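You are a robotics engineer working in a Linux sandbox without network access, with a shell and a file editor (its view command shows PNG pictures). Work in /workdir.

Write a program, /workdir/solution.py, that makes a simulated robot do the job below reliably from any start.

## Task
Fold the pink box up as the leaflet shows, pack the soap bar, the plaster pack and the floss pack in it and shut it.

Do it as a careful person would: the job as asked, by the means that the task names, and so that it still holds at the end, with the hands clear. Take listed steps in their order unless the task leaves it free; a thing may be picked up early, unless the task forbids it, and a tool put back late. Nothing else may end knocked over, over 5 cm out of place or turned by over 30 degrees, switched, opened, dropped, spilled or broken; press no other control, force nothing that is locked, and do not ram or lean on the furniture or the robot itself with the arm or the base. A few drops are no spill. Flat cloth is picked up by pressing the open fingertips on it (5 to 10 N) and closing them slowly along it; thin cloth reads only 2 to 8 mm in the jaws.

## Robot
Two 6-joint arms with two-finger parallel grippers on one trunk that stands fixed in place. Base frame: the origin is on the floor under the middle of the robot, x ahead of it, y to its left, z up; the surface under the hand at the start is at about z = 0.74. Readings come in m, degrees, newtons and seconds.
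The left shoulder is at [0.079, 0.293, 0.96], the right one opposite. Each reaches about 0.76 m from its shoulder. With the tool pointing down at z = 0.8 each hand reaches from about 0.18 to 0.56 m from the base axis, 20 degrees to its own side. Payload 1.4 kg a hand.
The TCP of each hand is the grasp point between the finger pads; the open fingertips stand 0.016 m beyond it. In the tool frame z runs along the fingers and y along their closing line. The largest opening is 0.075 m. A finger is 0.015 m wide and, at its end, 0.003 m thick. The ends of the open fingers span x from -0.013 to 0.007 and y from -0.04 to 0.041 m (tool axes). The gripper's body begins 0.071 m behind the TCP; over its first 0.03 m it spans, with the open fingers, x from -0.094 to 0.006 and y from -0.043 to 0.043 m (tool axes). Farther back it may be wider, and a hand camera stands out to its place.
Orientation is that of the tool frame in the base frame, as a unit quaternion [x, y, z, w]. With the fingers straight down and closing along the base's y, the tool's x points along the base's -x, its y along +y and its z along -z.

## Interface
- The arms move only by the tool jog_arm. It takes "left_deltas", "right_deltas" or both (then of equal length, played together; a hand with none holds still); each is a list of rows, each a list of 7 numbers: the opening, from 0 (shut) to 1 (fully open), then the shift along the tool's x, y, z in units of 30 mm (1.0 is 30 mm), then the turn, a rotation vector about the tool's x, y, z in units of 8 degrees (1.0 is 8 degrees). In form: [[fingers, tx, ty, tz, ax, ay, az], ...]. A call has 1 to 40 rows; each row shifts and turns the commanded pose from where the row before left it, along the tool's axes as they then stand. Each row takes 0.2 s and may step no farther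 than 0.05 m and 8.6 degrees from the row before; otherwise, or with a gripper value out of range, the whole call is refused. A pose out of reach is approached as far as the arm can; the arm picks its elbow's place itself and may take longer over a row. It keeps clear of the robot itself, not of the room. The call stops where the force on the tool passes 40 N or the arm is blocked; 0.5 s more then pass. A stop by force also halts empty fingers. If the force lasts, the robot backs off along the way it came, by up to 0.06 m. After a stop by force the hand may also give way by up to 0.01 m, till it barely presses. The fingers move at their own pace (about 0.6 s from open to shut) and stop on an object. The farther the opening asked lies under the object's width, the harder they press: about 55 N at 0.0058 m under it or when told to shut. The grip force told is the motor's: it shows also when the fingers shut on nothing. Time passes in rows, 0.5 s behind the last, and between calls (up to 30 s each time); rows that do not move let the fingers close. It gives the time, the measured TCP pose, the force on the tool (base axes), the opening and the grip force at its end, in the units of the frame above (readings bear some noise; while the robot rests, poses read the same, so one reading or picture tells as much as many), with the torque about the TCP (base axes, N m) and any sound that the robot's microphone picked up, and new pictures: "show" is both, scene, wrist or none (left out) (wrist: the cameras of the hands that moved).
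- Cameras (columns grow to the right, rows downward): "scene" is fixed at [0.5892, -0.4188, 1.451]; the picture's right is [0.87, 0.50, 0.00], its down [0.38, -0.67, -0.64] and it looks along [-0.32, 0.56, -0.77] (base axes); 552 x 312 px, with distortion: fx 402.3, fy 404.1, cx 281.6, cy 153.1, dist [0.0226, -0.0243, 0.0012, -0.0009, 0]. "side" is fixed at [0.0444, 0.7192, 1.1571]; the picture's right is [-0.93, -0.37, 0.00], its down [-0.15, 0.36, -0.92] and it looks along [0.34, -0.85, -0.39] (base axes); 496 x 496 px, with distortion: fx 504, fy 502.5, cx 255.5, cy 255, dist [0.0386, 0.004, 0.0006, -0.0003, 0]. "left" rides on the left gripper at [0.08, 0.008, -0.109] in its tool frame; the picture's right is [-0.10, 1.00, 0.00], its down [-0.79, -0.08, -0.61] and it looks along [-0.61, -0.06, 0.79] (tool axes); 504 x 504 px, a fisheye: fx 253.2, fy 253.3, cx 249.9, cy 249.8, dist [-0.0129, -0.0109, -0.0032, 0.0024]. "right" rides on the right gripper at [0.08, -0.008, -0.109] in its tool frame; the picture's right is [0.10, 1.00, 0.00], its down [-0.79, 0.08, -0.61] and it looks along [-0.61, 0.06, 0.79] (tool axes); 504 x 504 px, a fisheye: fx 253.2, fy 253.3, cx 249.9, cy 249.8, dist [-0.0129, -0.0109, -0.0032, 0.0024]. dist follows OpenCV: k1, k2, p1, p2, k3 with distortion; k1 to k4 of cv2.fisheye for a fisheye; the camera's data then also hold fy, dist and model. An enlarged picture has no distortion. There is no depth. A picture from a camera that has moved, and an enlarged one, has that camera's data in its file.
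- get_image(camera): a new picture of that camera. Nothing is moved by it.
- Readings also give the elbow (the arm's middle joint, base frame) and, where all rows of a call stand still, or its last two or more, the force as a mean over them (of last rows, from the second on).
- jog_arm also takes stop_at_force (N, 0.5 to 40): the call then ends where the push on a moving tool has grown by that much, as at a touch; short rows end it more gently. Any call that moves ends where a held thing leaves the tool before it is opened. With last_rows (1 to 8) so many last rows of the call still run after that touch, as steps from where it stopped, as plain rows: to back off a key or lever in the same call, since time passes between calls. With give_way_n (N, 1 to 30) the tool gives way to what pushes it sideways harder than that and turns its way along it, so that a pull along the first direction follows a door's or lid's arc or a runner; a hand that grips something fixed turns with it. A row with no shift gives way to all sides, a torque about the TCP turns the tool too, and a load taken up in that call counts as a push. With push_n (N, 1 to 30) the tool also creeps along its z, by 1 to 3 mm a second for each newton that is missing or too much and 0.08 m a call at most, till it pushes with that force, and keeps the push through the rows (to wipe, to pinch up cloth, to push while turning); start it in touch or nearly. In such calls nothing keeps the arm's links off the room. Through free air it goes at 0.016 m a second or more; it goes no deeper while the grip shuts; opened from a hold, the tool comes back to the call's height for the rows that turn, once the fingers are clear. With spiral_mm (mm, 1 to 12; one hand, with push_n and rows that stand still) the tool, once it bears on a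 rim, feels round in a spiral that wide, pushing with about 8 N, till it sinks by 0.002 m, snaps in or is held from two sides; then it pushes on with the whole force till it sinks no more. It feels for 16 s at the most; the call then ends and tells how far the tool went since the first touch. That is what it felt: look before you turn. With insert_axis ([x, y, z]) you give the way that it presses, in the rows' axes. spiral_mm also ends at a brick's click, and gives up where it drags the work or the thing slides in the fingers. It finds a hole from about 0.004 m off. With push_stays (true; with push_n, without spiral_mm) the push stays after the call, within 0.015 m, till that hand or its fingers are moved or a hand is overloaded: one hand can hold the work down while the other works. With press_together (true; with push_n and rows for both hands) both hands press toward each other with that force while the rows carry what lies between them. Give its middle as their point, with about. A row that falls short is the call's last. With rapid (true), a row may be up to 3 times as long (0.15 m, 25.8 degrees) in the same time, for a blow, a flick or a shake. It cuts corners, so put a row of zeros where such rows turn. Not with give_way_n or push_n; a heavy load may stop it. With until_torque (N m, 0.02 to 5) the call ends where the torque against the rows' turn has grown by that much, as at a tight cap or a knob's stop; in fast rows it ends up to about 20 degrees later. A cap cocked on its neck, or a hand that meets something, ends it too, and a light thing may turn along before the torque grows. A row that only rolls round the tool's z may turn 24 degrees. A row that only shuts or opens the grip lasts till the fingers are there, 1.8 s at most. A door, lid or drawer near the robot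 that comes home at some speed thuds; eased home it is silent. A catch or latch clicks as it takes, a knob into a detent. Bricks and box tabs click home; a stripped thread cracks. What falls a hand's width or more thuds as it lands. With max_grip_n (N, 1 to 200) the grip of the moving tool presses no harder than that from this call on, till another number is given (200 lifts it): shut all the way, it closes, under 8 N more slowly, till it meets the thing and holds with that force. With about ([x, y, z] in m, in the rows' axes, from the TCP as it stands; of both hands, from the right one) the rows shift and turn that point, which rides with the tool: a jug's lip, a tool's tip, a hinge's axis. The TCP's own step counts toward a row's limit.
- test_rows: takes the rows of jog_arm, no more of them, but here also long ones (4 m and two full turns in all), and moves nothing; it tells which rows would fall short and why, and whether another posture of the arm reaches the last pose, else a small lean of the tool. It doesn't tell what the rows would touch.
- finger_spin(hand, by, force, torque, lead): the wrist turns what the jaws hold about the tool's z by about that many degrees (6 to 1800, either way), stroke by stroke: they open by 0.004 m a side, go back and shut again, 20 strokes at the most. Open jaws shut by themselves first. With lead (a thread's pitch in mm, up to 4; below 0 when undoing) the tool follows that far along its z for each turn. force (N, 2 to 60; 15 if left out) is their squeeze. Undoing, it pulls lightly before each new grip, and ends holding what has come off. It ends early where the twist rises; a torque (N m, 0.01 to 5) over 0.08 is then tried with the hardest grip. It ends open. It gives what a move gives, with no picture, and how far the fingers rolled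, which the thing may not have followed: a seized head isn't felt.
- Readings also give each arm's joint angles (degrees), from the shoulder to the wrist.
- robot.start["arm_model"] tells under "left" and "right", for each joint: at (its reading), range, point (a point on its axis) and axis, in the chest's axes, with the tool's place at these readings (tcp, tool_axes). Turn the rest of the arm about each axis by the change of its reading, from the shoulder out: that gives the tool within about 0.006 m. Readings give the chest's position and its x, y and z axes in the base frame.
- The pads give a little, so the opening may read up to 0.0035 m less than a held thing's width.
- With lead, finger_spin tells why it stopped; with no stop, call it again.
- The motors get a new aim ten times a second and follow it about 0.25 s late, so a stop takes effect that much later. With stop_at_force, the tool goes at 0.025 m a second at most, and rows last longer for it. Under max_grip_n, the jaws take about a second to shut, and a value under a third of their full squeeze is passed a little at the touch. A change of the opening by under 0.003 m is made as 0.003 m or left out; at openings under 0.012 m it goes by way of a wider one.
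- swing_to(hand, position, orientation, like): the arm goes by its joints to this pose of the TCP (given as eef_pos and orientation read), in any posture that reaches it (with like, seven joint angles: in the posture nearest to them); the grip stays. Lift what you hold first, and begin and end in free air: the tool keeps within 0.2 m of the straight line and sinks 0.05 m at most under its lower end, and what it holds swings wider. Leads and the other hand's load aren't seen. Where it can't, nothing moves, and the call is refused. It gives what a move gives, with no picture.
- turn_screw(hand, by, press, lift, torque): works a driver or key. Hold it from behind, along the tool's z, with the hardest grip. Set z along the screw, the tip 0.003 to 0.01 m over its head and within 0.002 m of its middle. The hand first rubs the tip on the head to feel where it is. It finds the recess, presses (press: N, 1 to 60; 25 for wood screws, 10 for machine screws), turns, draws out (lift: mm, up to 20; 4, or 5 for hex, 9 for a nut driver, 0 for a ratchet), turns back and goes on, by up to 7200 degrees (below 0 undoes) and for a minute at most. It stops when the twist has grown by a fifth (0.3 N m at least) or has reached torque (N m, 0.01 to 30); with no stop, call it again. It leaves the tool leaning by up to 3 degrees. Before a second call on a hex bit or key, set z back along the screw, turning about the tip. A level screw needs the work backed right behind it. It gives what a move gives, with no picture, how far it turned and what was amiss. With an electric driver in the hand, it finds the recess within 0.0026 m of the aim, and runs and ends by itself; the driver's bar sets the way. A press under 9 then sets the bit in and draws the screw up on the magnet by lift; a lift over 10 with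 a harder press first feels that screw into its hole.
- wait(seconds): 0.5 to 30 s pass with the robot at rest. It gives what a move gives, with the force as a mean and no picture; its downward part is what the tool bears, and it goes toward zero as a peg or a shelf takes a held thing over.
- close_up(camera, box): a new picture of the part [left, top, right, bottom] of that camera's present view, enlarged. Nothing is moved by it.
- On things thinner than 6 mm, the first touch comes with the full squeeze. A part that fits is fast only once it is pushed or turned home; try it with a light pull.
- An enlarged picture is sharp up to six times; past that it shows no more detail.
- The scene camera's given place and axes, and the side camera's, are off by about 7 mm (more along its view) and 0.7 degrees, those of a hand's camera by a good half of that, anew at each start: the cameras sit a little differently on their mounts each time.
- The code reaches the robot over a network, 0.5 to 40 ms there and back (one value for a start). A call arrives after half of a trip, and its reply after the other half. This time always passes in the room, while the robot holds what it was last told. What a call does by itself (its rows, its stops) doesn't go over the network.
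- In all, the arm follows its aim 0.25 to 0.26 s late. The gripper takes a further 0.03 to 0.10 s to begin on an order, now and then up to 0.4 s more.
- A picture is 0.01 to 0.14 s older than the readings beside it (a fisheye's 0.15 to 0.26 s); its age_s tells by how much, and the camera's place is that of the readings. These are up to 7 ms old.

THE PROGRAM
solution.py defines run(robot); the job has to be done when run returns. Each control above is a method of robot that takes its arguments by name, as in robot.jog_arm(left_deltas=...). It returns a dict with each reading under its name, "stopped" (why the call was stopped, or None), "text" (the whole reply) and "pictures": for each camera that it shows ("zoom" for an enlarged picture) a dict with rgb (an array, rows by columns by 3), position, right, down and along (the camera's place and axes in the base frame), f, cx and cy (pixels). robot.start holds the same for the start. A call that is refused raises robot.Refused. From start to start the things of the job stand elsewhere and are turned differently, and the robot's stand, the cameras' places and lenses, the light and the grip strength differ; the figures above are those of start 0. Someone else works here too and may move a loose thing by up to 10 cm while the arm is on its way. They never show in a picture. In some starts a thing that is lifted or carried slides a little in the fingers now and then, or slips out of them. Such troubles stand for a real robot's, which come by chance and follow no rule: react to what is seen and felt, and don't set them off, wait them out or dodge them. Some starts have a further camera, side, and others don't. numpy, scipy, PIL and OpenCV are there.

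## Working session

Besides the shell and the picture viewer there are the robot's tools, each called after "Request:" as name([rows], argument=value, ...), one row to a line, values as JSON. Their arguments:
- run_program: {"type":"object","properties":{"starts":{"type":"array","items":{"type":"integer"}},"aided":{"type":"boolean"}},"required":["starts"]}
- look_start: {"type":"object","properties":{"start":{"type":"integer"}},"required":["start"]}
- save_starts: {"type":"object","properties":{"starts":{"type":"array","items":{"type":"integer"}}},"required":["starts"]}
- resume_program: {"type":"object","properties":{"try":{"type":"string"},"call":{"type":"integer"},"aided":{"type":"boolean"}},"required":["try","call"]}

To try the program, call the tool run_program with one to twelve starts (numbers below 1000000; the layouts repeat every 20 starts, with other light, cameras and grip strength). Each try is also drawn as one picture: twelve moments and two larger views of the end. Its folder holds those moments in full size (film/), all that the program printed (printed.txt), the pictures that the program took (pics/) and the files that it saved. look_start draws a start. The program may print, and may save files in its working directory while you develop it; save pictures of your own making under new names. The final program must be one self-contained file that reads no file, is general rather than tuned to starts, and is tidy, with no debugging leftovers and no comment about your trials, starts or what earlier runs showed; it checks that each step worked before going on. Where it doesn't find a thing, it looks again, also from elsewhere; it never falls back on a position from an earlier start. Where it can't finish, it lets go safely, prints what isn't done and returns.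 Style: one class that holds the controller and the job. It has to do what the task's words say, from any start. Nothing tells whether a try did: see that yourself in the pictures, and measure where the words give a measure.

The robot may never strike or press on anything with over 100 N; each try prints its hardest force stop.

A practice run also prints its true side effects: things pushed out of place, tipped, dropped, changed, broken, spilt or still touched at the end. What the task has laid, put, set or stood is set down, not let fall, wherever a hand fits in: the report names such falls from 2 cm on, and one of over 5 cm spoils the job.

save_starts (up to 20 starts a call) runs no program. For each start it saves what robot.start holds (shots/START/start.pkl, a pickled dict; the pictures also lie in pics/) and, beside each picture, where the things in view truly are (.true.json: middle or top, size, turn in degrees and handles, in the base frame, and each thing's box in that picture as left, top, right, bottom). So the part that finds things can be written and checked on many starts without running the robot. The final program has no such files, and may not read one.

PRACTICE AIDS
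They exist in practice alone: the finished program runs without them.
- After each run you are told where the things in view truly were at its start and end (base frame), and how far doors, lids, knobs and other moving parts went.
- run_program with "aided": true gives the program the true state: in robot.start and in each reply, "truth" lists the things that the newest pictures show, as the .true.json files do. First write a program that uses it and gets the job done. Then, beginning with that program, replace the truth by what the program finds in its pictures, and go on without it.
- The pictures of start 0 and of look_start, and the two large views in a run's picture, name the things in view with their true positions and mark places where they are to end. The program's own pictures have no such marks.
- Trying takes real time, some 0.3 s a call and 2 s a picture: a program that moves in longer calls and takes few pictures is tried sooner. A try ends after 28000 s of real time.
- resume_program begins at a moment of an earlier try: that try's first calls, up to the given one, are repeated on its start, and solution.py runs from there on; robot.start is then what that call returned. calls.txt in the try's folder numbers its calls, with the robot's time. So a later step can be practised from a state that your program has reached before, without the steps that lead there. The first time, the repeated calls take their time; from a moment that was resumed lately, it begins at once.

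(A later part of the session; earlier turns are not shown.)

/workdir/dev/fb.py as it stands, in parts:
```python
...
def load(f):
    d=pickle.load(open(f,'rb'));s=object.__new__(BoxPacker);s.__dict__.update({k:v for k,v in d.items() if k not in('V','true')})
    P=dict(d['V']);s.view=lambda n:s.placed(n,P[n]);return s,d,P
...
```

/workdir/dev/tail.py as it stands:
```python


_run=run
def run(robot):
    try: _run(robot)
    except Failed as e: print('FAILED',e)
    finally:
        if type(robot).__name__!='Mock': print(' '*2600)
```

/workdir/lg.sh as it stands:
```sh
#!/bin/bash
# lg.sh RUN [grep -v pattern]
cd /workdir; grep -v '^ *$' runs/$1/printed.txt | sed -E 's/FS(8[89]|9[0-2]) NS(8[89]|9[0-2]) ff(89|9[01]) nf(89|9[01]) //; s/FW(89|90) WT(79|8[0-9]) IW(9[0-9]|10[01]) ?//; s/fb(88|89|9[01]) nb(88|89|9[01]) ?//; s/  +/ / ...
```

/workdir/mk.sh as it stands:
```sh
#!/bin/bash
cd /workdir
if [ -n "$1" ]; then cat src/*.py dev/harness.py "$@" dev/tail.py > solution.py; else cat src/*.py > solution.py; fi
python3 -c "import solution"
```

```bash
cd /workdir && cat dev/jl.py dev/pin.py dev/rows.py dev/lk.py; W=220 ./lg.sh 067_start25 | grep -v 'held thing' | head -60
```

```text
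import pickle,sys,numpy as np
np.set_printoptions(precision=1,suppress=True)
f=open('runs/%s/jogs.pkl'%sys.argv[1],'rb');a,b=int(sys.argv[2]),int(sys.argv[3])
while True:
    try:d=pickle.load(f)
    except EOFError:break
    r=d['reading']
    if a<=d['n']<=b:print(d['n'],d['who'],*['%s %s w%.1f F%s g%.0f'%(h[0],np.array(r[h+'_eef_pos'])*1000,r[h+'_width']*1000,np.round(r[h+'_force']),r[h+'_grip_force']) for h in d['steps']],r.get('heard',''),r['stopped'] or '')
import pickle,glob,sys,re,numpy as np
sys.path.insert(0,'/workdir')
from solution import *
np.set_printoptions(precision=0,suppress=True,linewidth=200)
for run in sys.argv[1:]:
    who={int(m[1]):m[2] for m in re.finditer(r'look #(\d+) \w+ (\w+)',open('runs/%s/printed.txt'%run).read())}
    J=[];f=open('runs/%s/jogs.pkl'%run,'rb')
    while True:
        try:J.append(pickle.load(f))
        except EOFError:break
    L={int(f[-7:-4]):f for f in sorted(glob.glob('runs/%s/look_*.pkl'%run))};ns=sorted(L);o=[]
    for a,b in zip(ns,ns[1:]):
        if who.get(a)!='pinch_lift':continue
        A,B=pickle.load(open(L[a],'rb')),pickle.load(open(L[b],'rb'));h=A['name']
        js=[d for d in J if a<d['n']<b]
        jw=[d for d in js if d['who']=='jaws']
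        if not jw:continue
        i=js.index(jw[0]);ch=np.degrees(B['true'][5:]-A['true'][5:]);k=np.abs(ch).argmax()
        w=[d['reading'][h+'_width']*1000 for d in js[i-1:i+3]]
        if not js[i-1]['ok']:o.append('#%d X'%a);continue
        o.append('#%d %s %.0f>%.0f w%s mv%.0f'%(a,''.join(x[0] for x in CREASES[k].split()),np.degrees(A['true'][5+k]),np.degrees(B['true'][5+k]),'/'.join('%.0f'%x for x in w),np.linalg.norm(B['true'][:2]-A['true'][:2])*1000))
    print(run,'; '.join(x for x in o if not x.endswith('X')))
import pickle,sys,numpy as np
sys.path.insert(0,'/workdir')
from solution import *
import mock
np.set_printoptions(precision=0,suppress=True,linewidth=200)
s=mock.job(int(sys.argv[1].split('start')[1])%20)
f=open('runs/%s/jogs.pkl'%sys.argv[1],'rb');a,b=int(sys.argv[2]),int(sys.argv[3]);k=int(sys.argv[4]) if len(sys.argv)>4 else 3
while True:
    try:d=pickle.load(f)
    except EOFError:break
    r=d['reading']
    if a<=d['n']<=b:
        for h,rows in d['steps'].items():
            print(d['n'],d['who'],h,'t%.1f'%r['time'],len(rows),'q0',np.degrees(d['q0'][h]),'->',np.array(r[h+'_joint angles'])[JOINTS],*[v for kk,v in r.items() if 'reach' in kk])
            q=d['q0'][h]
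            for i,(p,w) in enumerate(rows):
                q2=s.inverse(h,p,q);q=q if q2 is None else q2
                if k and (i%k==k-1 or i==len(rows)-1):print('     ',i,p[:3,3]*1000,p[:3,2]*100,None if q2 is None else np.degrees(q))
import pickle,sys,numpy as np,cv2
sys.path.insert(0,'/workdir')
from solution import *
np.set_printoptions(precision=1,suppress=True)
out=[]
for spec in sys.argv[1:]:
    run,n=spec.split(':');d=pickle.load(open('runs/%s/look_%03d.pkl'%(run,int(n)),'rb'));s=object.__new__(BoxPacker);s.__dict__.update(d);s.state=d['after'];h=d['name']
    v=s.placed(h,d['picture']);im=d['picture']['rgb'].copy()
    for name,pose in panel_poses(s.state)[0].items():
        for u in project(v.picture,v.camera,carry(pose,RIMS[name][0])):cv2.circle(im,tuple(int(round(x)) for x in u),0,(0,255,0),-1)
    print(spec,h,'tips',s.fingertip(h,1),s.fingertip(h,-1),'box',d['true'][:2]*1000,np.degrees(d['true'][3]).round(),{SHORT[k]:int(np.degrees(d['true'][FOLD[k]])) for k in SHORT if abs(d['true'][FOLD[k]])>.03},np.degrees(s.joints[h]))
    out.append(im[40:400,40:464])
cv2.imwrite('pics/m.png',np.hstack(out)[...,::-1])
 look #11 left calibrate: m[0] err[-8.4 2. 0. ] -0.4 hand[-8.2 14.2 -6.4]
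 look #14 left calibrate: m[2] err[-11. 0.3 0. ] 0.6 hand[-1.8 -0.4 -0.2]
 look #17 left calibrate: m[0] err[-12.9 1.7 0. ] -0.0 hand[-0.5 3.7 -2.3]
 look #20 left calibrate: m[11] err[-14. 0.9 0. ] -0.1 hand[0.2 -0.4 1.2]
 look #23 left calibrate: m[1] err[-13.9 -0.3 0. ] -0.1 hand[0.3 0.1 -0.4]
 look #27 right calibrate: m[7] err[-7.1 3.7 0. ] 0.9 hand[-6.5 1.8 -1.5]
 look #30 right calibrate: m[2] err[-7. 3.6 0. ] 0.9 hand[0.3 0.6 0.7]
 look #33 right calibrate: m[10] err[-7.4 2.5 0. ] 0.9 hand[0.6 -2.6 -1.2]
 look #36 right calibrate: m[6] err[-7.3 2.6 0. ] 1.0 hand[0.5 0.5 0.8]
 look #39 right calibrate: m[3] err[-6.9 3. 0. ] 1.0 hand[0.5 0.6 -0.2]
 look #45 left look_down: m[0] err[-5.9 1.3 0. ] 0.5 hand[-0.2 -1.3 1.9]
 look #48 left look_down: m[3] err[-5.8 1.2 0. ] 0.5 hand[-0.9 0.4 -0.5]
 look #52 right look_down: m[4] err[-5.7 1.1 0. ] 0.5 hand[-0.2 1.1 2.4]
 look #55 right look_down: m[3] err[-5.7 1.2 0. ] 0.5 hand[-0.6 0.8 -2.1]
soap(541 210 -82) true(549 208 750 98 t0) plas(521 62 -73) true(529 59 749 -75 t0) flos(539 -93 76) true(548 -97 749 -102 t0)
 79.8 #56 CKPT cal: box(329 -15 7.0 t0) 
 look #59 right pinch_lift: m[5] err[-5.4 1.7 0. ] 0.5 hand[0.6 1. 0.4]
 look #71 right start_fold: m[2] err[-5.5 2.7 0. ] 1.1 hand[0.2 0.4 0.2]
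 look #74 right pinch_lift: m[5] err[-5.3 2.5 0. ] 1.1 hand[0.3 0.6 0.3]
 look #90 right start_fold: m[3] err[-4.7 2.8 0. ] 0.4 hand[-0.1 0.3 0.5]
 look #93 right pinch_lift: m[5] err[-5.1 2.9 0. ] 0.6 hand[0.4 0.2 0.4]
 look #110 right start_fold: m[3] err[-4. 2.9 0. ] 0.9 hand[0.7 0.2 0.2]
 look #113 right pinch_lift: m[5] err[-4.3 3. 0. ] 0.9 hand[0.5 0.3 -0. ]
197.6 #120 pinch_lift: R[102.1 -56.1 11.2] w57.8 g0 F[0 -1 0] box(332 -13 7.0 t0) FS14 stopped in row 4 (right hand): the force on the tool passed its limit at 40 N (the readings are from after the stop); the commanded p
 look #128 right start_fold: m[3] err[-4.3 2.2 0. ] 1.0 hand[0.6 -0.2 0.3]
 look #131 right pinch_lift: m[5] err[-5.1 2.5 0. ] 1.1 hand[0.6 -0.4 0.1]
 look #147 right start_fold: m[4] err[-2.7 1.7 0. ] -0.0 hand[0.7 0.2 -0.1]
 look #150 right pinch_lift: m[4] err[-2.9 1.9 0. ] -0.0 hand[0.3 0.3 0.1]
 look #164 right start_fold: m[4] err[-5.3 2.7 0. ] 0.4 hand[-1.1 0.1 -0.6]
268.9 #164 MISHAP Failed ['fold_sides', 'crease', 'crease', 'start_fold']: box(338 -18 8.0 t0) FS11
Mishap: the far side does not come off the table.
 find_box #182 err[-4.9 3.3 0. ] 0.5
 look #185 right pinch_lift: m[4] err[-3.5 2.4 0. ] 0.5 hand[-0.1 0.3 0.3]
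 look #199 right start_fold: m[3] err[-4.6 2.7 0. ] 0.9 hand[-0.8 0.3 -0.5]
 look #202 right pinch_lift: m[4] err[-3. 3.2 0. ] 0.8 hand[-0.3 0.9 -0.1]
 look #220 right start_fold: m[4] err[-2.7 2.9 0. ] 0.3 hand[0.3 0.3 0.1]
 look #223 left press_on: m[2] err[-3.9 2.6 0. ] 0.4 hand[1. 0.2 0. ]
 look #228 right overfold: m[3] err[-4.4 2.5 0. ] 0.5 hand[0. 0.5 0.3]
 look #243 right fold_sides: m[3] err[-3.5 2.1 0. ] 0.4 hand[0. -0. 0.1]
401.7 #244 MISHAP Failed ['fold_sides', 'crease', 'crease']: box(349 -23 10.0 t0) FS20
Mishap: the far side does not stay up.
 find_box #260 err[-3.8 3.2 0. ] 0.4
 look #263 left press_on: m[2] err[-4.8 2.5 0. ] 0.4 hand[-0.1 0.3 -0.5]
 look #268 right overfold: m[4] err[-3.9 2.5 0. ] 0.5 hand[-0.2 0.7 0.5]
 look #283 right fold_sides: m[3] err[-3.4 2.5 0. ] 0.4 hand[0.1 0. 0.1]
468.8 #284 MISHAP Failed ['fold_sides', 'crease', 'crease']: box(349 -23 10.0 t0) FS20
Mishap: the far side does not stay up.
 find_box #300 err[-3.6 3. 0. ] 0.4
 look #303 left press_on: m[2] err[-4.7 1.9 0. ] 0.3 hand[0.1 0.1 -0.4]
 look #308 right overfold: m[4] err[-3.6 2.1 0. ] 0.5 hand[0.1 0.3 0.2]
 look #323 right fold_sides: m[3] err[-3.6 2.5 0. ] 0.5 hand[0. 0.1 0.1]
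535.9 #324 MISHAP Failed ['fold_sides', 'crease', 'crease']: box(349 -23 10.0 t0) FS20
Mishap: the far side does not stay up.
NOT DONE sides
```

```bash
cd /workdir && python3 dev/jl.py 067_start25 57 100 | cut -c1-220; python3 dev/pin.py 067_start24 067_start25 067_start26 067_start28 067_start29 067_start32 067_start34 067_start35 067_start36 067_start38 | cut -c1-200 | head -70
```

```text
57 pinch_lift r [440.1 -51.2 776.6] w70.0 F[-0. -1.  1.] g0  
60 pinch_lift r [438.  -52.2 768.6] w70.0 F[-3. -2.  1.] g0  
61 pinch_lift r [439.7 -53.7 767.7] w70.0 F[-3. -2.  0.] g0  
62 pinch_lift r [436.3 -52.3 755.1] w69.7 F[-6. -2. 28.] g0  
63 jaws r [436.3 -52.3 755.3] w65.5 F[ 1.  2. 28.] g15  
64 pinch_lift r [419.8 -53.8 759.9] w24.5 F[-2. -0. 19.] g0  
66 let_go r [412.4 -55.4 761.9] w3.2 F[-0. -0. -0.] g0  
67 jaws r [414.4 -54.4 762.2] w17.3 F[-0. -0.  0.] g0  
68 let_go r [412.8 -55.8 798.9] w17.3 F[-1. -1.  0.] g0  
69 start_fold r [432.3 -61.9 808.7] w75.1 F[ 1.  0. -0.] g0  
72 pinch_lift r [445.3 -50.6 775.9] w70.0 F[ 2.  1. -1.] g0  
75 pinch_lift r [445.2 -49.4 769.5] w70.0 F[-1. -0.  1.] g0  
76 pinch_lift r [442.4 -52.7 764.2] w70.0 F[-0.  1. -1.] g0  
77 pinch_lift r [444.6 -50.8 768.7] w70.0 F[ 2.  0. -1.] g0  
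78 pinch_lift r [444.  -53.2 765.7] w70.0 F[ 0. -0. -0.] g0  
79 pinch_lift r [441.3 -51.8 755.2] w69.5 F[-5. -2. 27.] g0  
80 jaws r [441.4 -51.8 755.3] w66.8 F[-1.  1. 26.] g13  
81 pinch_lift r [436.3 -51.4 763.7] w65.7 F[-2.  0. 22.] g15  
83 pinch_lift r [423.6 -53.1 761.7] w26.5 F[-2.  2. 19.] g0  
85 let_go r [420.  -53.7 761.2] w3.8 F[ 0. -0.  2.] g0  
86 jaws r [423.2 -51.7 763.3] w17.6 F[1. 1. 0.] g0  
87 let_go r [422.6 -54.1 800.3] w17.6 F[-0.  0. -1.] g0  
88 start_fold r [438.3 -60.2 812.4] w74.9 F[-1. -1.  1.] g0  
91 pinch_lift r [450.1 -49.8 775.7] w69.8 F[-2. -1.  1.] g0  
94 pinch_lift r [449.3 -49.8 768.8] w69.8 F[-1.  0.  0.] g0  
95 pinch_lift r [448.  -51.1 765.3] w69.8 F[ 1. -0.  0.] g0  
96 pinch_lift r [448.5 -50.9 767. ] w69.8 F[ 0. -0.  1.] g0  
97 pinch_lift r [446.4 -50.5 755.4] w69.1 F[-6. -3. 27.] g0  
98 jaws r [447.  -50.3 755. ] w63.0 F[ 1.  1. 26.] g16  
99 pinch_lift r [442.5 -48.5 763.4] w57.4 F[-0.  1. 20.] g4  
067_start24 #73 ns 0>12 w70/62/61/46 mv1; #93 ns 12>16 w70/60/56/45 mv0; #156 fs 0>10 w69/67/66/42 mv4; #175 fs 10>17 w69/66/55/46 mv6; #317 iw -0>8 w69/65/60/49 mv1; #338 iw 8>15 w69/63/55/48 mv1; #4
067_start25 #59 fs 0>3 w70/66/24/3 mv5; #74 fs 3>10 w70/67/66/26 mv4; #93 fs 10>13 w69/63/57/45 mv5; #113 fs 13>12 w70/64/58/2 mv4; #131 fs 12>12 w70/62/52/25 mv6; #150 fs 12>11 w70/32/1/1 mv16; #185 
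067_start26 #59 fs 0>8 w69/64/64/49 mv1; #77 fs 8>12 w69/61/60/40 mv1; #97 fs 12>20 w69/60/52/45 mv4; #188 ns 0>9 w70/66/64/50 mv2; #206 ns 9>12 w70/64/62/55 mv20; #225 ns 12>16 w70/64/62/52 mv3; #352
067_start28 #59 ns 0>9 w70/64/63/52 mv5; #77 ns 9>18 w70/64/62/57 mv6; #150 fs 0>9 w69/65/64/51 mv7; #169 fs 9>15 w69/65/63/55 mv7; #285 iw -0>7 w68/62/61/51 mv1; #306 iw 7>16 w69/63/58/52 mv3; #418 f
067_start29 #59 ns 0>8 w70/62/62/45 mv5; #78 ns 8>16 w70/63/56/46 mv1; #138 fs 0>8 w69/64/63/55 mv5; #157 fs 8>12 w69/64/62/55 mv3; #177 fs 12>19 w69/62/58/46 mv5; #290 iw -0>8 w68/62/52/49 mv1; #309 
067_start32 #59 fs 0>10 w70/67/65/46 mv6; #77 fs 10>20 w70/66/64/46 mv3; #172 ns 0>13 w70/65/64/59 mv1; #191 ns 13>21 w69/63/60/52 mv5; #323 iw 0>8 w69/63/59/49 mv1; #344 iw 8>15 w69/62/57/48 mv2; #36
067_start34 #59 fs 0>8 w69/63/62/52 mv4; #77 fs 8>9 w69/61/55/5 mv4; #95 fs 9>13 w69/63/46/46 mv4; #116 fs 13>12 w69/62/56/2 mv4; #133 fs 12>12 w69/62/56/2 mv2; #150 fs 12>18 w69/60/51/46 mv4; #211 ns
067_start35 #59 ns 0>10 w70/65/63/55 mv4; #76 ns 10>17 w70/64/58/46 mv8; #137 fs 0>10 w69/67/66/24 mv5; #156 fs 10>18 w69/64/62/55 mv8; #302 iw -0>7 w69/64/63/53 mv1; #322 iw 7>13 w68/62/61/57 mv1; #3
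067_start36 #59 fs 0>6 w69/65/64/43 mv3; #78 fs 6>15 w70/62/58/45 mv3; #149 ns 0>8 w70/65/64/41 mv7; #168 ns 8>18 w70/64/63/57 mv3; #279 iw -0>8 w69/63/59/49 mv1; #298 iw 8>16 w69/64/60/48 mv1; #397 f
067_start38 #59 fs 0>8 w69/63/61/38 mv4; #78 fs 8>20 w69/67/64/45 mv2; #141 ns 0>9 w70/64/64/49 mv0; #159 ns 9>20 w70/64/61/46 mv2; #273 iw 0>7 w69/64/53/49 mv1; #293 iw 7>15 w68/62/52/44 mv2; #406 f 
```

```bash
cd /workdir && ./mk.sh dev/m.py; python3 dev/jl.py 067_start25 221 243 | cut -c1-220; python3 dev/jl.py 067_start25 265 283 | cut -c1-220;  python3 dev/lk.py 067_start25:228 067_start25:268; echo; python3 dev/jl.py 067_start26 115 140 | cut -c1-200; ls runs/067_start25/pics | head -30
```

```text
221 press_on l [352.1  56.5 813. ] w0.0 F[-0. -0.  1.] g42  
224 press_on l [351.6  33.1 777.5] w0.0 F[-2.  1.  0.] g42  
225 press_on l [346.   31.4 761.6] w0.0 F[ 0. -0. 22.] g43  
226 overfold r [496.3 -48.3 829.8] w62.5 F[-2. -0.  1.] g0  
229 overfold r [425.8 -62.1 841.3] w62.5 F[ 3.  1. -1.] g0  
230 overfold r [415.4 -66.1 838.6] w62.5 F[0. 0. 0.] g0  
231 overfold r [421.  -64.7 842.7] w62.5 F[ 0. -1. -1.] g0  
232 overfold r [406.6 -68.7 839. ] w62.5 F[-1. -0. -1.] g0  
233 overfold r [394.6 -72.2 832.8] w62.5 F[1. 0. 0.] g0  
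234 overfold r [384.8 -76.9 826.6] w62.5 F[ 1.  1. -2.] g0  
235 overfold r [375.2 -80.4 819.2] w62.5 F[1. 1. 1.] g0  
236 overfold r [369.8 -82.7 813.1] w62.5 F[ 0.  1. -0.] g0  
237 overfold r [360.7 -86.9 807.4] w62.5 F[ 1.  0. -0.] g0  
238 overfold r [358.9 -88.8 806.2] w62.5 F[-0.  1. -0.] g0  
240 overfold r [463.9 -54.8 855.2] w62.5 F[-1.  0. -0.] g0  
241 fold_sides l [344.1  58.2 805.7] w0.0 F[ 1.  0. -1.] g42  
265 press_on l [345.8  31.6 761.5] w0.0 F[ 0. -0. 23.] g40  
266 overfold r [495.4 -47.4 830.9] w62.5 F[-2. -1.  1.] g0  
269 overfold r [426.7 -62.1 841.7] w62.5 F[0. 0. 1.] g0  
270 overfold r [415.2 -65.3 840.4] w62.5 F[ 3.  1. -0.] g0  
271 overfold r [421.5 -63.5 843. ] w62.5 F[ 1. -0.  1.] g0  
272 overfold r [407.  -69.3 839.5] w62.5 F[1. 0. 0.] g0  
273 overfold r [393.3 -73.5 832.4] w62.5 F[-1. -1.  0.] g0  
274 overfold r [383.6 -76.5 826.6] w62.5 F[ 0. -0. -1.] g0  
275 overfold r [375.6 -79.6 819.3] w62.5 F[1. 0. 0.] g0  
276 overfold r [368.2 -83.2 811.6] w62.5 F[ 1. -1.  0.] g0  
277 overfold r [363.5 -86.8 807.7] w62.5 F[-0. -0. -0.] g0  
278 overfold r [358.9 -89.1 806.3] w62.5 F[-2.  0.  0.] g0  
280 overfold r [464.3 -54.6 856.1] w62.5 F[-1. -0.  0.] g0  
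281 fold_sides l [343.3  58.7 804.4] w0.0 F[ 0.  0. -0.] g40  
067_start25:228 right tips [110.1 -44.6  69.7] [172.  -44.4  78.4] box [350. -23.] 10.0 {'FS': 20} [ 26.4  46.   75.4  42.8  65.6 -71. ]
067_start25:268 right tips [109.5 -43.7  70.6] [171.4 -43.7  79.6] box [349. -23.] 10.0 {'FS': 20} [ 26.6  45.4  76.3  42.   65.6 -70.7]

117 press_on l [295.1 359.  979.9] w74.9 F[-0. -0. -1.] g0  
119 press_on l [269.4 170.9 805.5] w0.0 F[ 0. -0.  2.] g44  
122 press_on l [276.5 149.8 768.7] w0.0 F[-1.  0.  0.] g44  
123 press_on l [273.7 149.7 755.9] w0.0 F[-2.  0. 23.] g44  
124 overfold r [418.2  84.7 772. ] w62.8 F[0. 0. 0.] g0  
127 overfold r [381.2  68.5 795.2] w63.2 F[ 5.  3. -2.] g2  
128 overfold r [371.6  64.1 798.1] w63.2 F[ 5.  2. -0.] g2  
129 overfold r [364.7  60.6 798.4] w63.2 F[ 2. -0.  2.] g2  
130 overfold r [362.5  59.4 798.5] w63.2 F[ 4.  2. -1.] g1  
131 overfold r [358.3  57.7 797.9] w63.2 F[ 5.  3. -0.] g2  
132 overfold r [350.9  54.6 795.9] w63.2 F[4. 2. 3.] g2  
133 overfold r [341.2  49.8 789.9] w63.2 F[1. 0. 2.] g2  
134 overfold r [339.6  49.  787.9] w62.8 F[3. 1. 4.] g1  
135 overfold r [339.6  49.  787.3] w62.8 F[2. 1. 5.] g1  
136 overfold r [339.1  48.7 787. ] w63.2 F[2. 0. 3.] g2  
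138 overfold r [392.   71.2 800.1] w62.8 F[-1. -1.  0.] g0  
139 fold_sides l [264.2 172.1 802.4] w0.0 F[ 0.  1. -1.] g44  
000_left.json
000_left.png
000_right.json
000_right.png
000_scene.json
000_scene.png
000_side.json
000_side.png
005_scene.json
005_scene.png
007_left.json
007_left.png
009_right.json
009_right.png
013_left.json
013_left.png
016_left.json
016_left.png
020_left.json
020_left.png
023_left.json
023_left.png
027_left.json
027_left.png
032_right.json
032_right.png
035_right.json
035_right.png
039_right.json
039_right.png
```

```bash
cd /workdir && python3 dev/jl.py 067_start25 198 229 | cut -c1-260; sed -n '198,230p' runs/067_start25/calls.txt | cut -c1-260; python3 dev/rows.py 067_start25 226 229 2
```

```text
200 pinch_lift r [486.4 -36.5 840.4] w70.0 F[3. 3. 1.] g0  
203 pinch_lift r [487.5 -37.8 831.8] w70.0 F[ 0. -0.  0.] g0  
204 pinch_lift r [481.8 -45.  818. ] w70.0 F[1. 1. 0.] g0  
205 pinch_lift r [477.3 -49.7 814.7] w70.0 F[-3. -2. -0.] g0  
206 pinch_lift r [472.2 -54.9 806.8] w70.0 F[2. 1. 1.] g0  
207 pinch_lift r [479.5 -41.4 759.7] w70.0 F[-2. -0.  9.] g0  
208 jaws r [481.  -41.8 763.3] w33.1 F[ 0. -0. 10.] g16  
209 pinch_lift r [478.6 -40.9 770.8] w27.7 F[-0. -1.  7.] g14  
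211 pinch_lift r [473.3 -40.7 775.9] w25.4 F[2. 2. 8.] g15  
213 pinch_lift r [468.4 -41.8 777.8] w25.4 F[3. 2. 9.] g14  
215 let_go r [490.8 -29.8 838. ] w2.0 F[ 1.  0. -1.] g0  
216 jaws r [490.8 -29.9 838.1] w39.1 F[ 0. -0. -0.] g0  
217 let_go r [500.4 -19.9 939.2] w39.1 F[-0. -1. -1.] g0  
218 start_fold r [478.3 -48.2 874.2] w74.5 F[-1.  1.  0.] g0  
221 press_on l [352.1  56.5 813. ] w0.0 F[-0. -0.  1.] g42  
224 press_on l [351.6  33.1 777.5] w0.0 F[-2.  1.  0.] g42  
225 press_on l [346.   31.4 761.6] w0.0 F[ 0. -0. 22.] g43  
226 overfold r [496.3 -48.3 829.8] w62.5 F[-2. -0.  1.] g0  
229 overfold r [425.8 -62.1 841.3] w62.5 F[ 3.  1. -1.] g0  
198 326.0 s wait
199 326.0 s get_image
200 328.7 s jog_arm
201 329.8 s wait
202 329.8 s get_image
203 330.7 s jog_arm
204 331.4 s jog_arm
205 332.2 s jog_arm
206 332.9 s jog_arm
207 336.9 s jog_arm
208 342.4 s jog_arm
209 344.3 s jog_arm
210 347.4 s wait
211 348.5 s jog_arm
212 351.1 s wait
213 352.0 s jog_arm
214 353.6 s wait
215 356.0 s jog_arm
216 357.0 s jog_arm
217 358.9 s jog_arm
218 361.5 s jog_arm
219 362.6 s wait
220 362.6 s get_image
221 365.5 s jog_arm
222 366.6 s wait
223 366.6 s get_image
224 368.0 s jog_arm
225 371.4 s jog_arm
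226 373.4 s jog_arm
227 374.4 s wait
228 374.5 s get_image
229 378.4 s jog_arm
230 379.4 s jog_arm
226 overfold right t373.4 7 q0 [ 30.  41.  73.  51.  72. -69.] -> [ 26.  46.  75.  43.  66. -71.]
      1 [478. -48. 874.] [  6.  39. -92.] [ 30.  41.  73.  51.  72. -69.]
      3 [470. -64. 862.] [ -8.  46. -88.] [ 25.  44.  70.  58.  63. -72.]
      5 [471. -63. 797.] [ -8.  46. -88.] [ 25.  49.  77.  46.  63. -71.]
      6 [471. -63. 764.] [ -8.  46. -88.] [ 25.  52.  79.  41.  63. -71.]
229 overfold right t378.4 16 q0 [ 26.  46.  75.  43.  66. -71.] -> [ 28.  36.  90.  45.  64. -68.]
      1 [460. -65. 764.] [-11.  46. -88.] [ 26.  52.  80.  42.  63. -71.]
      3 [449. -66. 763.] [-14.  45. -88.] [ 26.  51.  81.  43.  62. -71.]
      5 [438. -68. 763.] [-17.  44. -88.] [ 26.  51.  82.  44.  62. -70.]
      7 [427. -69. 762.] [-20.  44. -88.] [ 26.  51.  83.  46.  61. -70.]
      9 [417. -72. 764.] [-23.  43. -87.] [ 26.  50.  84.  47.  61. -70.]
      11 [407. -77. 769.] [-25.  42. -87.] [ 27.  48.  86.  48.  61. -69.]
      13 [407. -76. 779.] [-22.  43. -88.] [ 27.  45.  89.  46.  61. -69.]
      15 [404. -75. 790.] [-18.  44. -88.] [ 27.  42.  92.  44.  62. -69.]
```

```bash
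cd /workdir && python3 dev/jl.py 067_start25 160 200 | cut -c1-260; python3 dev/rows.py 067_start25 183 200 40 | cut -c1-170
```

```text
160 jaws r [474.4 -29.  821.6] w14.8 F[-1. -0. -0.] g0  
161 let_go r [486.4 -19.1 920.7] w14.8 F[-1. -0. -1.] g0  
162 start_fold r [446.9 -49.6 866.5] w74.5 F[-0. -0.  0.] g0  
165 let_go l [300.2 362.1 982.1] w75.1 F[0. 0. 0.] g0  
166 jaws l [300.2 362.1 982.1] w75.1 F[ 0. -1.  0.] g0  
167 let_go l [ 297.1  365.  1026.5] w75.1 F[-2. -1. -0.] g0  
168 let_go r [458.  -37.9 922.4] w74.5 F[ 3.  2. -0.] g0  
169 jaws r [458.2 -38.2 922. ] w74.5 F[1. 1. 0.] g0  
170 let_go r [ 447.4  -48.  1016.5] w74.5 F[ 0. -1. -0.] g0  
171 park l [ 297.2  365.  1026.6] w75.1 F[-0.  1.  1.] g0  
173 park l [301.4 361.4 983.1] w75.1 F[-1. -0.  0.] g0  
174 park r [ 292.6 -356.2 1009.3] w74.5 F[ 1. -0.  0.] g0  
175 go r [ 396.7  -99.3 1032.2] w74.5 F[-2. -2. -2.] g0  
176 go l [365.2 143.1 983.6] w75.1 F[ 0.  0. -1.] g0  
181 park l [301.1 361.9 981.9] w75.1 F[-0.  0. -1.] g0  
182 park r [ 290.  -356.3 1010.1] w74.5 F[ 1. -1.  1.] g0  
183 pinch_lift r [473.  -37.  836.4] w69.7 F[1. 0. 1.] g0  
186 pinch_lift r [475.1 -39.4 830.5] w69.7 F[-1. -1.  0.] g0  
187 pinch_lift r [468.8 -46.6 815.5] w69.7 F[ 2.  2. -1.] g0  
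188 pinch_lift r [464.8 -51.6 812.1] w69.7 F[ 1.  1. -0.] g0  
189 pinch_lift r [458.9 -55.7 804.3] w69.7 F[ 2.  2. -1.] g0  
190 pinch_lift r [466.8 -42.3 760.8] w69.7 F[-1. -0.  9.] g0  
191 jaws r [468.3 -42.2 762.9] w34.0 F[-2. -1. 10.] g13  
192 pinch_lift r [465.4 -41.1 764.8] w19.6 F[-2. -2.  4.] g0  
194 let_go r [488.4 -28.1 823.6] w1.8 F[2. 1. 0.] g0  
195 jaws r [488.5 -28.4 823.3] w15.8 F[ 1. -0. -1.] g0  
196 let_go r [500.1 -18.7 924.1] w15.8 F[ 0.  0. -0.] g0  
197 start_fold r [463.7 -49.8 867.9] w75.1 F[-0.  1.  0.] g0  
200 pinch_lift r [486.4 -36.5 840.4] w70.0 F[3. 3. 1.] g0  
183 pinch_lift right t299.6 14 q0 [-10. -10. 106.  75.  84. -53.] -> [ 38.  56.  55.  64.  92. -60.]
      13 [449. -53. 774.] [  -5.   -1. -100.] [ 37.  61.  60.  61.  89. -61.]
186 pinch_lift right t301.6 1 q0 [ 38.  56.  55.  64.  92. -60.] -> [ 37.  56.  56.  63.  92. -60.]
      0 [450. -55. 767.] [  -5.   -1. -100.] [ 36.  62.  61.  60.  89. -61.]
187 pinch_lift right t302.4 1 q0 [ 37.  56.  56.  63.  92. -60.] -> [ 37.  56.  60.  60.  92. -60.]
      0 [444. -61. 761.] [  -5.   -1. -100.] [ 36.  60.  65.  57.  89. -61.]
188 pinch_lift right t303.1 1 q0 [ 37.  56.  60.  60.  92. -60.] -> [ 37.  54.  65.  57.  92. -60.]
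      0 [438. -67. 755.] [  -5.   -1. -100.] [ 36.  58.  70.  55.  89. -61.]
189 pinch_lift right t303.9 1 q0 [ 37.  54.  65.  57.  92. -60.] -> [ 37.  53.  69.  54.  92. -60.]
      0 [432. -70. 749.] [  -5.   -1. -100.] [ 36.  57.  73.  52.  89. -61.]
190 pinch_lift right t307.7 16 q0 [ 37.  53.  69.  54.  92. -60.] -> [ 37.  62.  60.  56.  89. -61.]
      15 [425. -61. 675.] [-14.   0. -99.] [ 36.  71.  65.  51.  85. -61.]
191 jaws right t313.2 1 q0 [ 37.  62.  60.  56.  89. -61.] -> [ 36.  62.  59.  56.  89. -61.]
      0 [425. -61. 675.] [-14.   0. -99.] [ 36.  71.  65.  51.  85. -61.]
192 pinch_lift right t315.0 3 q0 [ 36.  62.  59.  56.  89. -61.] -> [ 39.  55.  75.  41.  95. -58.]
      2 [419. -61. 695.] [   0.   -1. -100.] [ 39.  62.  79.  40.  91. -58.]
194 let_go right t319.6 5 q0 [ 39.  55.  75.  41.  95. -58.] -> [ 39.  50.  71.  43.  98. -58.]
      4 [463. -41. 763.] [ 18.   3. -98.] [ 39.  55.  75.  41.  95. -58.]
195 jaws right t320.6 1 q0 [ 39.  50.  71.  43.  98. -58.] -> [ 39.  50.  71.  43.  99. -58.]
      0 [463. -41. 763.] [ 18.   3. -98.] [ 39.  55.  75.  41.  95. -58.]
196 let_go right t322.5 7 q0 [ 39.  50.  71.  43.  99. -58.] -> [ 41.  43.  63.  52. 102. -58.]
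      6 [488. -29. 863.] [ 30.   5. -95.] [ 39.  47.  67.  50.  99. -58.]
197 start_fold right t324.9 9 q0 [ 41.  43.  63.  52. 102. -58.] -> [ 30.  38.  80.  47.  73. -66.]
      8 [445. -63. 812.] [ -5.  37. -93.] [ 29.  43.  83.  46.  70. -66.]
200 pinch_lift right t328.7 10 q0 [ 30.  38.  80.  47.  73. -66.] -> [ 37.  59.  49.  67.  92. -63.]
      9 [464. -52. 774.] [  -5.   -1. -100.] [ 36.  64.  54.  65.  89. -64.]
```

```bash
cd /workdir && cat > dev/drift.py <<'E'
import pickle,sys,numpy as np
np.set_printoptions(precision=0,suppress=True)
for run in sys.argv[1:]:
    f=open('runs/%s/jogs.pkl'%run,'rb');o=[]
    while True:
        try:d=pickle.load(f)
        except EOFError:break
        r=d['reading']
        for h,rows in d['steps'].items():
            e=(np.array(r[h+'_eef_pos'])-rows[-1][0][:3,3])*1000
            if np.linalg.norm(e)>16 and np.linalg.norm(r[h+'_force'])<6 and d['ok']:o.append('%d%s:%s%s'%(d['n'],h[0],d['who'][:6],e))
    print(run,len(o),*o[:8])
E
python3 dev/drift.py 067_start{24,25,26,28,29,32,34,35,36,38}; python3 dev/jl.py 067_start25 148 162 | cut -c1-260;  python3 dev/rows.py 067_start25 153 161 40 | cut -c1-170
```

```text
067_start24 52 124r:overfo[-33.  -6. -10.] 125r:overfo[-29.  -5.  -7.] 126r:overfo[-26.  -3.  -3.] 127r:overfo[-27.  -2.  -3.] 128r:overfo[-28.  -1.  -1.] 129r:overfo[-26.   0.   1.] 130r:overfo[-20.   2.   2.] 132r:overfo[-18.   3.   9.]
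067_start25 92 140r:pinch_[39. 16. 55.] 142r:let_go[25. 13. 52.] 143r:jaws[26. 13. 52.] 144r:let_go[13. 10. 54.] 145r:start_[19. 13. 59.] 148r:pinch_[23. 16. 62.] 151r:pinch_[24. 15. 62.] 152r:pinch_[23. 14. 53.]
067_start26 56 128r:overfo[26. 14.  6.] 129r:overfo[26. 15.  8.] 130r:overfo[29. 17.  9.] 131r:overfo[32. 21. 12.] 132r:overfo[34. 24. 15.] 133r:overfo[30. 24. 15.] 134r:overfo[28. 22. 17.] 135r:overfo[29. 23. 19.]
067_start28 43 107r:overfo[-32.  -3. -13.] 108r:overfo[-28.  -2.  -8.] 109r:overfo[-24.   1.  -4.] 110r:overfo[-24.   3.  -3.] 111r:overfo[-23.   5.   0.] 112r:overfo[-20.   6.   2.] 113r:overfo[-18.   8.   6.] 115r:overfo[-14.  11.  11.]
067_start29 44 107r:overfo[-33.  -7. -11.] 108r:overfo[-30.  -5.  -9.] 109r:overfo[-27.  -2.  -5.] 110r:overfo[-28.  -2.  -5.] 111r:overfo[-29.  -1.  -3.] 112r:overfo[-26.   1.  -2.] 113r:overfo[-21.   2.   0.] 114r:overfo[-17.   4.   5.]
067_start32 46 107r:overfo[28.  1.  2.] 108r:overfo[31.  3.  5.] 109r:overfo[32.  4.  7.] 110r:overfo[34.  5.  7.] 111r:overfo[37.  7.  8.] 112r:overfo[38.  8. 11.] 113r:overfo[35. 10. 11.] 114r:overfo[33. 10. 12.]
067_start34 52 179r:overfo[26. -1.  3.] 180r:overfo[29.  1.  5.] 181r:overfo[30.  2.  6.] 182r:overfo[32.  2.  5.] 183r:overfo[37.  3.  7.] 184r:overfo[40.  5.  9.] 185r:overfo[39.  7. 10.] 186r:overfo[37.  8. 11.]
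067_start35 44 105r:overfo[-37.  -6. -11.] 106r:overfo[-32.  -5.  -7.] 107r:overfo[-28.  -3.  -4.] 108r:overfo[-29.  -2.  -4.] 110r:overfo[-25.  -0.  -1.] 111r:overfo[-20.   0.   0.] 112r:overfo[-18.   1.   5.] 113r:overfo[-19.   2.   7.]
067_start36 50 91r:let_go[ -9.  -7. -12.] 107r:overfo[29.  7. -0.] 108r:overfo[30.  9.  5.] 109r:overfo[31. 11.  8.] 111r:overfo[37. 15. 11.] 112r:overfo[36. 16. 13.] 113r:overfo[31. 15. 12.] 114r:overfo[28. 14. 14.]
067_start38 53 109r:overfo[27.  2.  1.] 110r:overfo[30.  4.  5.] 111r:overfo[29.  5.  8.] 113r:overfo[37.  9. 10.] 114r:overfo[40. 12. 14.] 115r:overfo[37. 14. 14.] 116r:overfo[35. 14. 16.] 117r:overfo[35. 14. 18.]
148 pinch_lift r [457.  -38.7 835.8] w70.0 F[0. 0. 0.] g0  
151 pinch_lift r [457.9 -39.2 829.3] w70.0 F[0. 0. 1.] g0  
152 pinch_lift r [450.7 -46.8 814.3] w70.0 F[-1. -1. -0.] g0  
153 pinch_lift r [445.9 -52.4 809.8] w70.0 F[2. 1. 0.] g0  
154 pinch_lift r [441.9 -55.5 802.6] w70.0 F[-2. -0.  1.] g0  
155 pinch_lift r [452.4 -42.3 761.7] w70.0 F[0. 0. 9.] g0  
156 jaws r [454.3 -42.1 763.3] w31.7 F[ 0.  1. 10.] g14  
157 pinch_lift r [450.6 -42.6 763.1] w0.7 F[-2. -1.  3.] g0  
159 let_go r [473.5 -29.1 820.2] w0.7 F[-2. -1.  0.] g0  
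160 jaws r [474.4 -29.  821.6] w14.8 F[-1. -0. -0.] g0  
161 let_go r [486.4 -19.1 920.7] w14.8 F[-1. -0. -1.] g0  
162 start_fold r [446.9 -49.6 866.5] w74.5 F[-0. -0.  0.] g0  
153 pinch_lift right t245.6 1 q0 [ 38.  52.  67.  57.  92. -57.] -> [ 38.  50.  72.  54.  92. -57.]
      0 [422. -67. 755.] [  -5.   -1. -100.] [ 37.  56.  75.  52.  89. -57.]
154 pinch_lift right t246.3 1 q0 [ 38.  50.  72.  54.  92. -57.] -> [ 38.  50.  74.  52.  92. -57.]
      0 [416. -69. 749.] [  -5.   -1. -100.] [ 37.  55.  78.  50.  89. -57.]
155 pinch_lift right t250.1 16 q0 [ 38.  50.  74.  52.  92. -57.] -> [ 38.  59.  66.  53.  89. -58.]
      15 [412. -61. 680.] [-13.   1. -99.] [ 37.  67.  71.  48.  85. -58.]
156 jaws right t255.7 1 q0 [ 38.  59.  66.  53.  89. -58.] -> [ 38.  59.  66.  52.  90. -57.]
      0 [412. -61. 680.] [-13.   1. -99.] [ 37.  68.  71.  48.  85. -58.]
157 pinch_lift right t257.9 2 q0 [ 38.  59.  66.  52.  90. -57.] -> [ 40.  53.  78.  40.  95. -55.]
      1 [407. -60. 697.] [   1.   -2. -100.] [ 40.  60.  82.  38.  91. -54.]
159 let_go right t262.5 5 q0 [ 40.  53.  78.  40.  95. -55.] -> [ 40.  48.  75.  42.  99. -55.]
      4 [450. -41. 764.] [ 18.   2. -98.] [ 40.  53.  78.  40.  95. -55.]
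160 jaws right t263.5 1 q0 [ 40.  48.  75.  42.  99. -55.] -> [ 40.  48.  75.  42.  99. -55.]
      0 [450. -41. 764.] [ 18.   2. -98.] [ 40.  53.  78.  40.  95. -55.]
161 let_go right t265.5 7 q0 [ 40.  48.  75.  42.  99. -55.] -> [ 42.  41.  66.  51. 103. -55.]
      6 [474. -30. 862.] [ 29.   5. -95.] [ 40.  45.  70.  49.  99. -55.]
```

```bash
cd /workdir && python3 dev/jl.py 067_start25 118 146 | cut -c1-360;  python3 dev/rows.py 067_start25 136 142 40 | cut -c1-170; grep -n '#1[234]' runs/067_start25/printed.txt | cut -c1-500; ls runs/067_start25; sed -n '134,142p' runs/067_start25/calls.txt
```

```text
118 pinch_lift r [440.7 -50.2 755.2] w69.7 F[-1. -0. 28.] g0  
119 jaws r [440.8 -50.9 755.4] w63.9 F[ 0.  0. 27.] g15  
120 pinch_lift r [438.3 -51.8 768.5] w57.8 F[-0. -1.  0.] g0  stopped in row 4 (right hand): the force on the tool passed its limit at 40 N (the readings are from after the stop); the commanded pose is now the measured one
121 let_go r [436.5 -49.7 763.7] w2.0 F[0. 1. 1.] g0  
122 jaws r [442.5 -46.5 768.7] w71.8 F[ 0. -1.  1.] g0  
123 let_go r [439.8 -45.7 801.7] w71.8 F[ 2.  1. -1.] g0  
124 start_fold r [438.7 -44.  797.2] w71.8 F[ 0.  1. -1.] g0  
126 start_fold r [437.  -59.1 808.2] w74.9 F[1. 0. 0.] g0  
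129 pinch_lift r [440.4 -51.4 776.5] w69.8 F[1. 0. 0.] g0  
132 pinch_lift r [439.4 -50.7 770. ] w69.8 F[-1. -1.  1.] g0  
133 pinch_lift r [438.  -52.5 766. ] w69.8 F[ 0. -0.  0.] g0  
134 pinch_lift r [436.8 -51.2 766.1] w69.8 F[-2. -1.  1.] g0  
135 pinch_lift r [437.9 -50.8 767. ] w69.8 F[-1. -1.  0.] g0  
136 pinch_lift r [435.4 -51.4 755.5] w69.5 F[-4. -0. 27.] g0  
137 jaws r [436.8 -51.1 755.2] w61.9 F[-0.  1. 28.] g15  
138 pinch_lift r [432.9 -48.7 762.9] w51.5 F[-1. -1. 19.] g3  
140 pinch_lift r [418.  -59.1 764.6] w24.7 F[ 2. -0.  0.] g0  
142 let_go r [438.9 -46.5 814.8] w2.2 F[ 2.  2. -1.] g0  
143 jaws r [439.3 -46.8 814.6] w16.2 F[ 1.  0. -0.] g0  
144 let_go r [452.3 -37.4 908.9] w16.2 F[ 0. -0. -0.] g0  
145 start_fold r [452.5 -46.8 870.9] w75.1 F[-0. -0. -1.] g0  
136 pinch_lift right t219.3 16 q0 [ 38.  60.  64.  58.  88. -58.] -> [ 38.  61.  65.  57.  89. -58.]
      15 [414. -56. 678.] [-14.   1. -99.] [ 38.  69.  68.  49.  85. -59.]
137 jaws right t224.9 1 q0 [ 38.  61.  65.  57.  89. -58.] -> [ 38.  61.  65.  57.  89. -58.]
      0 [414. -56. 678.] [-14.   1. -99.] [ 38.  69.  68.  49.  85. -59.]
138 pinch_lift right t226.8 4 q0 [ 38.  61.  65.  57.  89. -58.] -> [ 41.  49.  87.  34.  96. -55.]
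      3 [401. -64. 708.] [   6.    0. -100.] [ 41.  55.  90.  32.  92. -55.]
140 pinch_lift right t229.0 3 q0 [ 41.  48.  87.  35.  97. -55.] -> [ 43.  43. 100.  22. 100. -54.]
      2 [379. -75. 709.] [ 16.  -1. -99.] [ 43.  49. 103.  22.  96. -53.]
142 let_go right t232.9 4 q0 [ 43.  43. 101.  23. 100. -54.] -> [ 43.  38.  98.  24. 105. -54.]
      3 [414. -60. 763.] [ 29.   2. -96.] [ 43.  43. 101.  23. 100. -53.]
2:   look #14 left calibrate: m[2] err[-11.    0.3   0. ] 0.6 hand[-1.8 -0.4 -0.2]
24:197.6 #120 pinch_lift: R[102.1 -56.1  11.2] w57.8 g0 F[ 0 -1  0] box(332 -13 7.0 t0) FS14 stopped in row 4 (right hand): the force on the tool passed its limit at 40 N (the readings are from after the stop); the commanded pose is now the measured one
25:   look #128 right start_fold: m[3] err[-4.3  2.2  0. ] 1.0 hand[ 0.6 -0.2  0.3]
26:   look #131 right pinch_lift: m[5] err[-5.1  2.5  0. ] 1.1 hand[ 0.6 -0.4  0.1]
27:   look #147 right start_fold: m[4] err[-2.7  1.7  0. ] -0.0 hand[ 0.7  0.2 -0.1]
calls.txt
ck_cal.pkl
fbox_182.pkl
fbox_260.pkl
fbox_300.pkl
film
film.png
jogs.pkl
look_011.pkl
look_014.pkl
look_017.pkl
look_020.pkl
look_023.pkl
look_027.pkl
look_030.pkl
look_033.pkl
look_036.pkl
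look_039.pkl
look_045.pkl
look_048.pkl
look_052.pkl
look_055.pkl
look_059.pkl
look_071.pkl
look_074.pkl
look_090.pkl
look_093.pkl
look_110.pkl
look_113.pkl
look_128.pkl
look_131.pkl
look_147.pkl
look_150.pkl
look_164.pkl
look_185.pkl
look_199.pkl
look_202.pkl
look_220.pkl
look_223.pkl
look_228.pkl
look_243.pkl
look_263.pkl
look_268.pkl
look_283.pkl
look_303.pkl
look_308.pkl
look_323.pkl
pics
printed.txt
solution.py
view_056.pkl
134 214.7 s jog_arm
135 215.4 s jog_arm
136 219.3 s jog_arm
137 224.9 s jog_arm
138 226.8 s jog_arm
139 227.5 s wait
140 229.0 s jog_arm
141 231.5 s wait
142 232.9 s jog_arm
```

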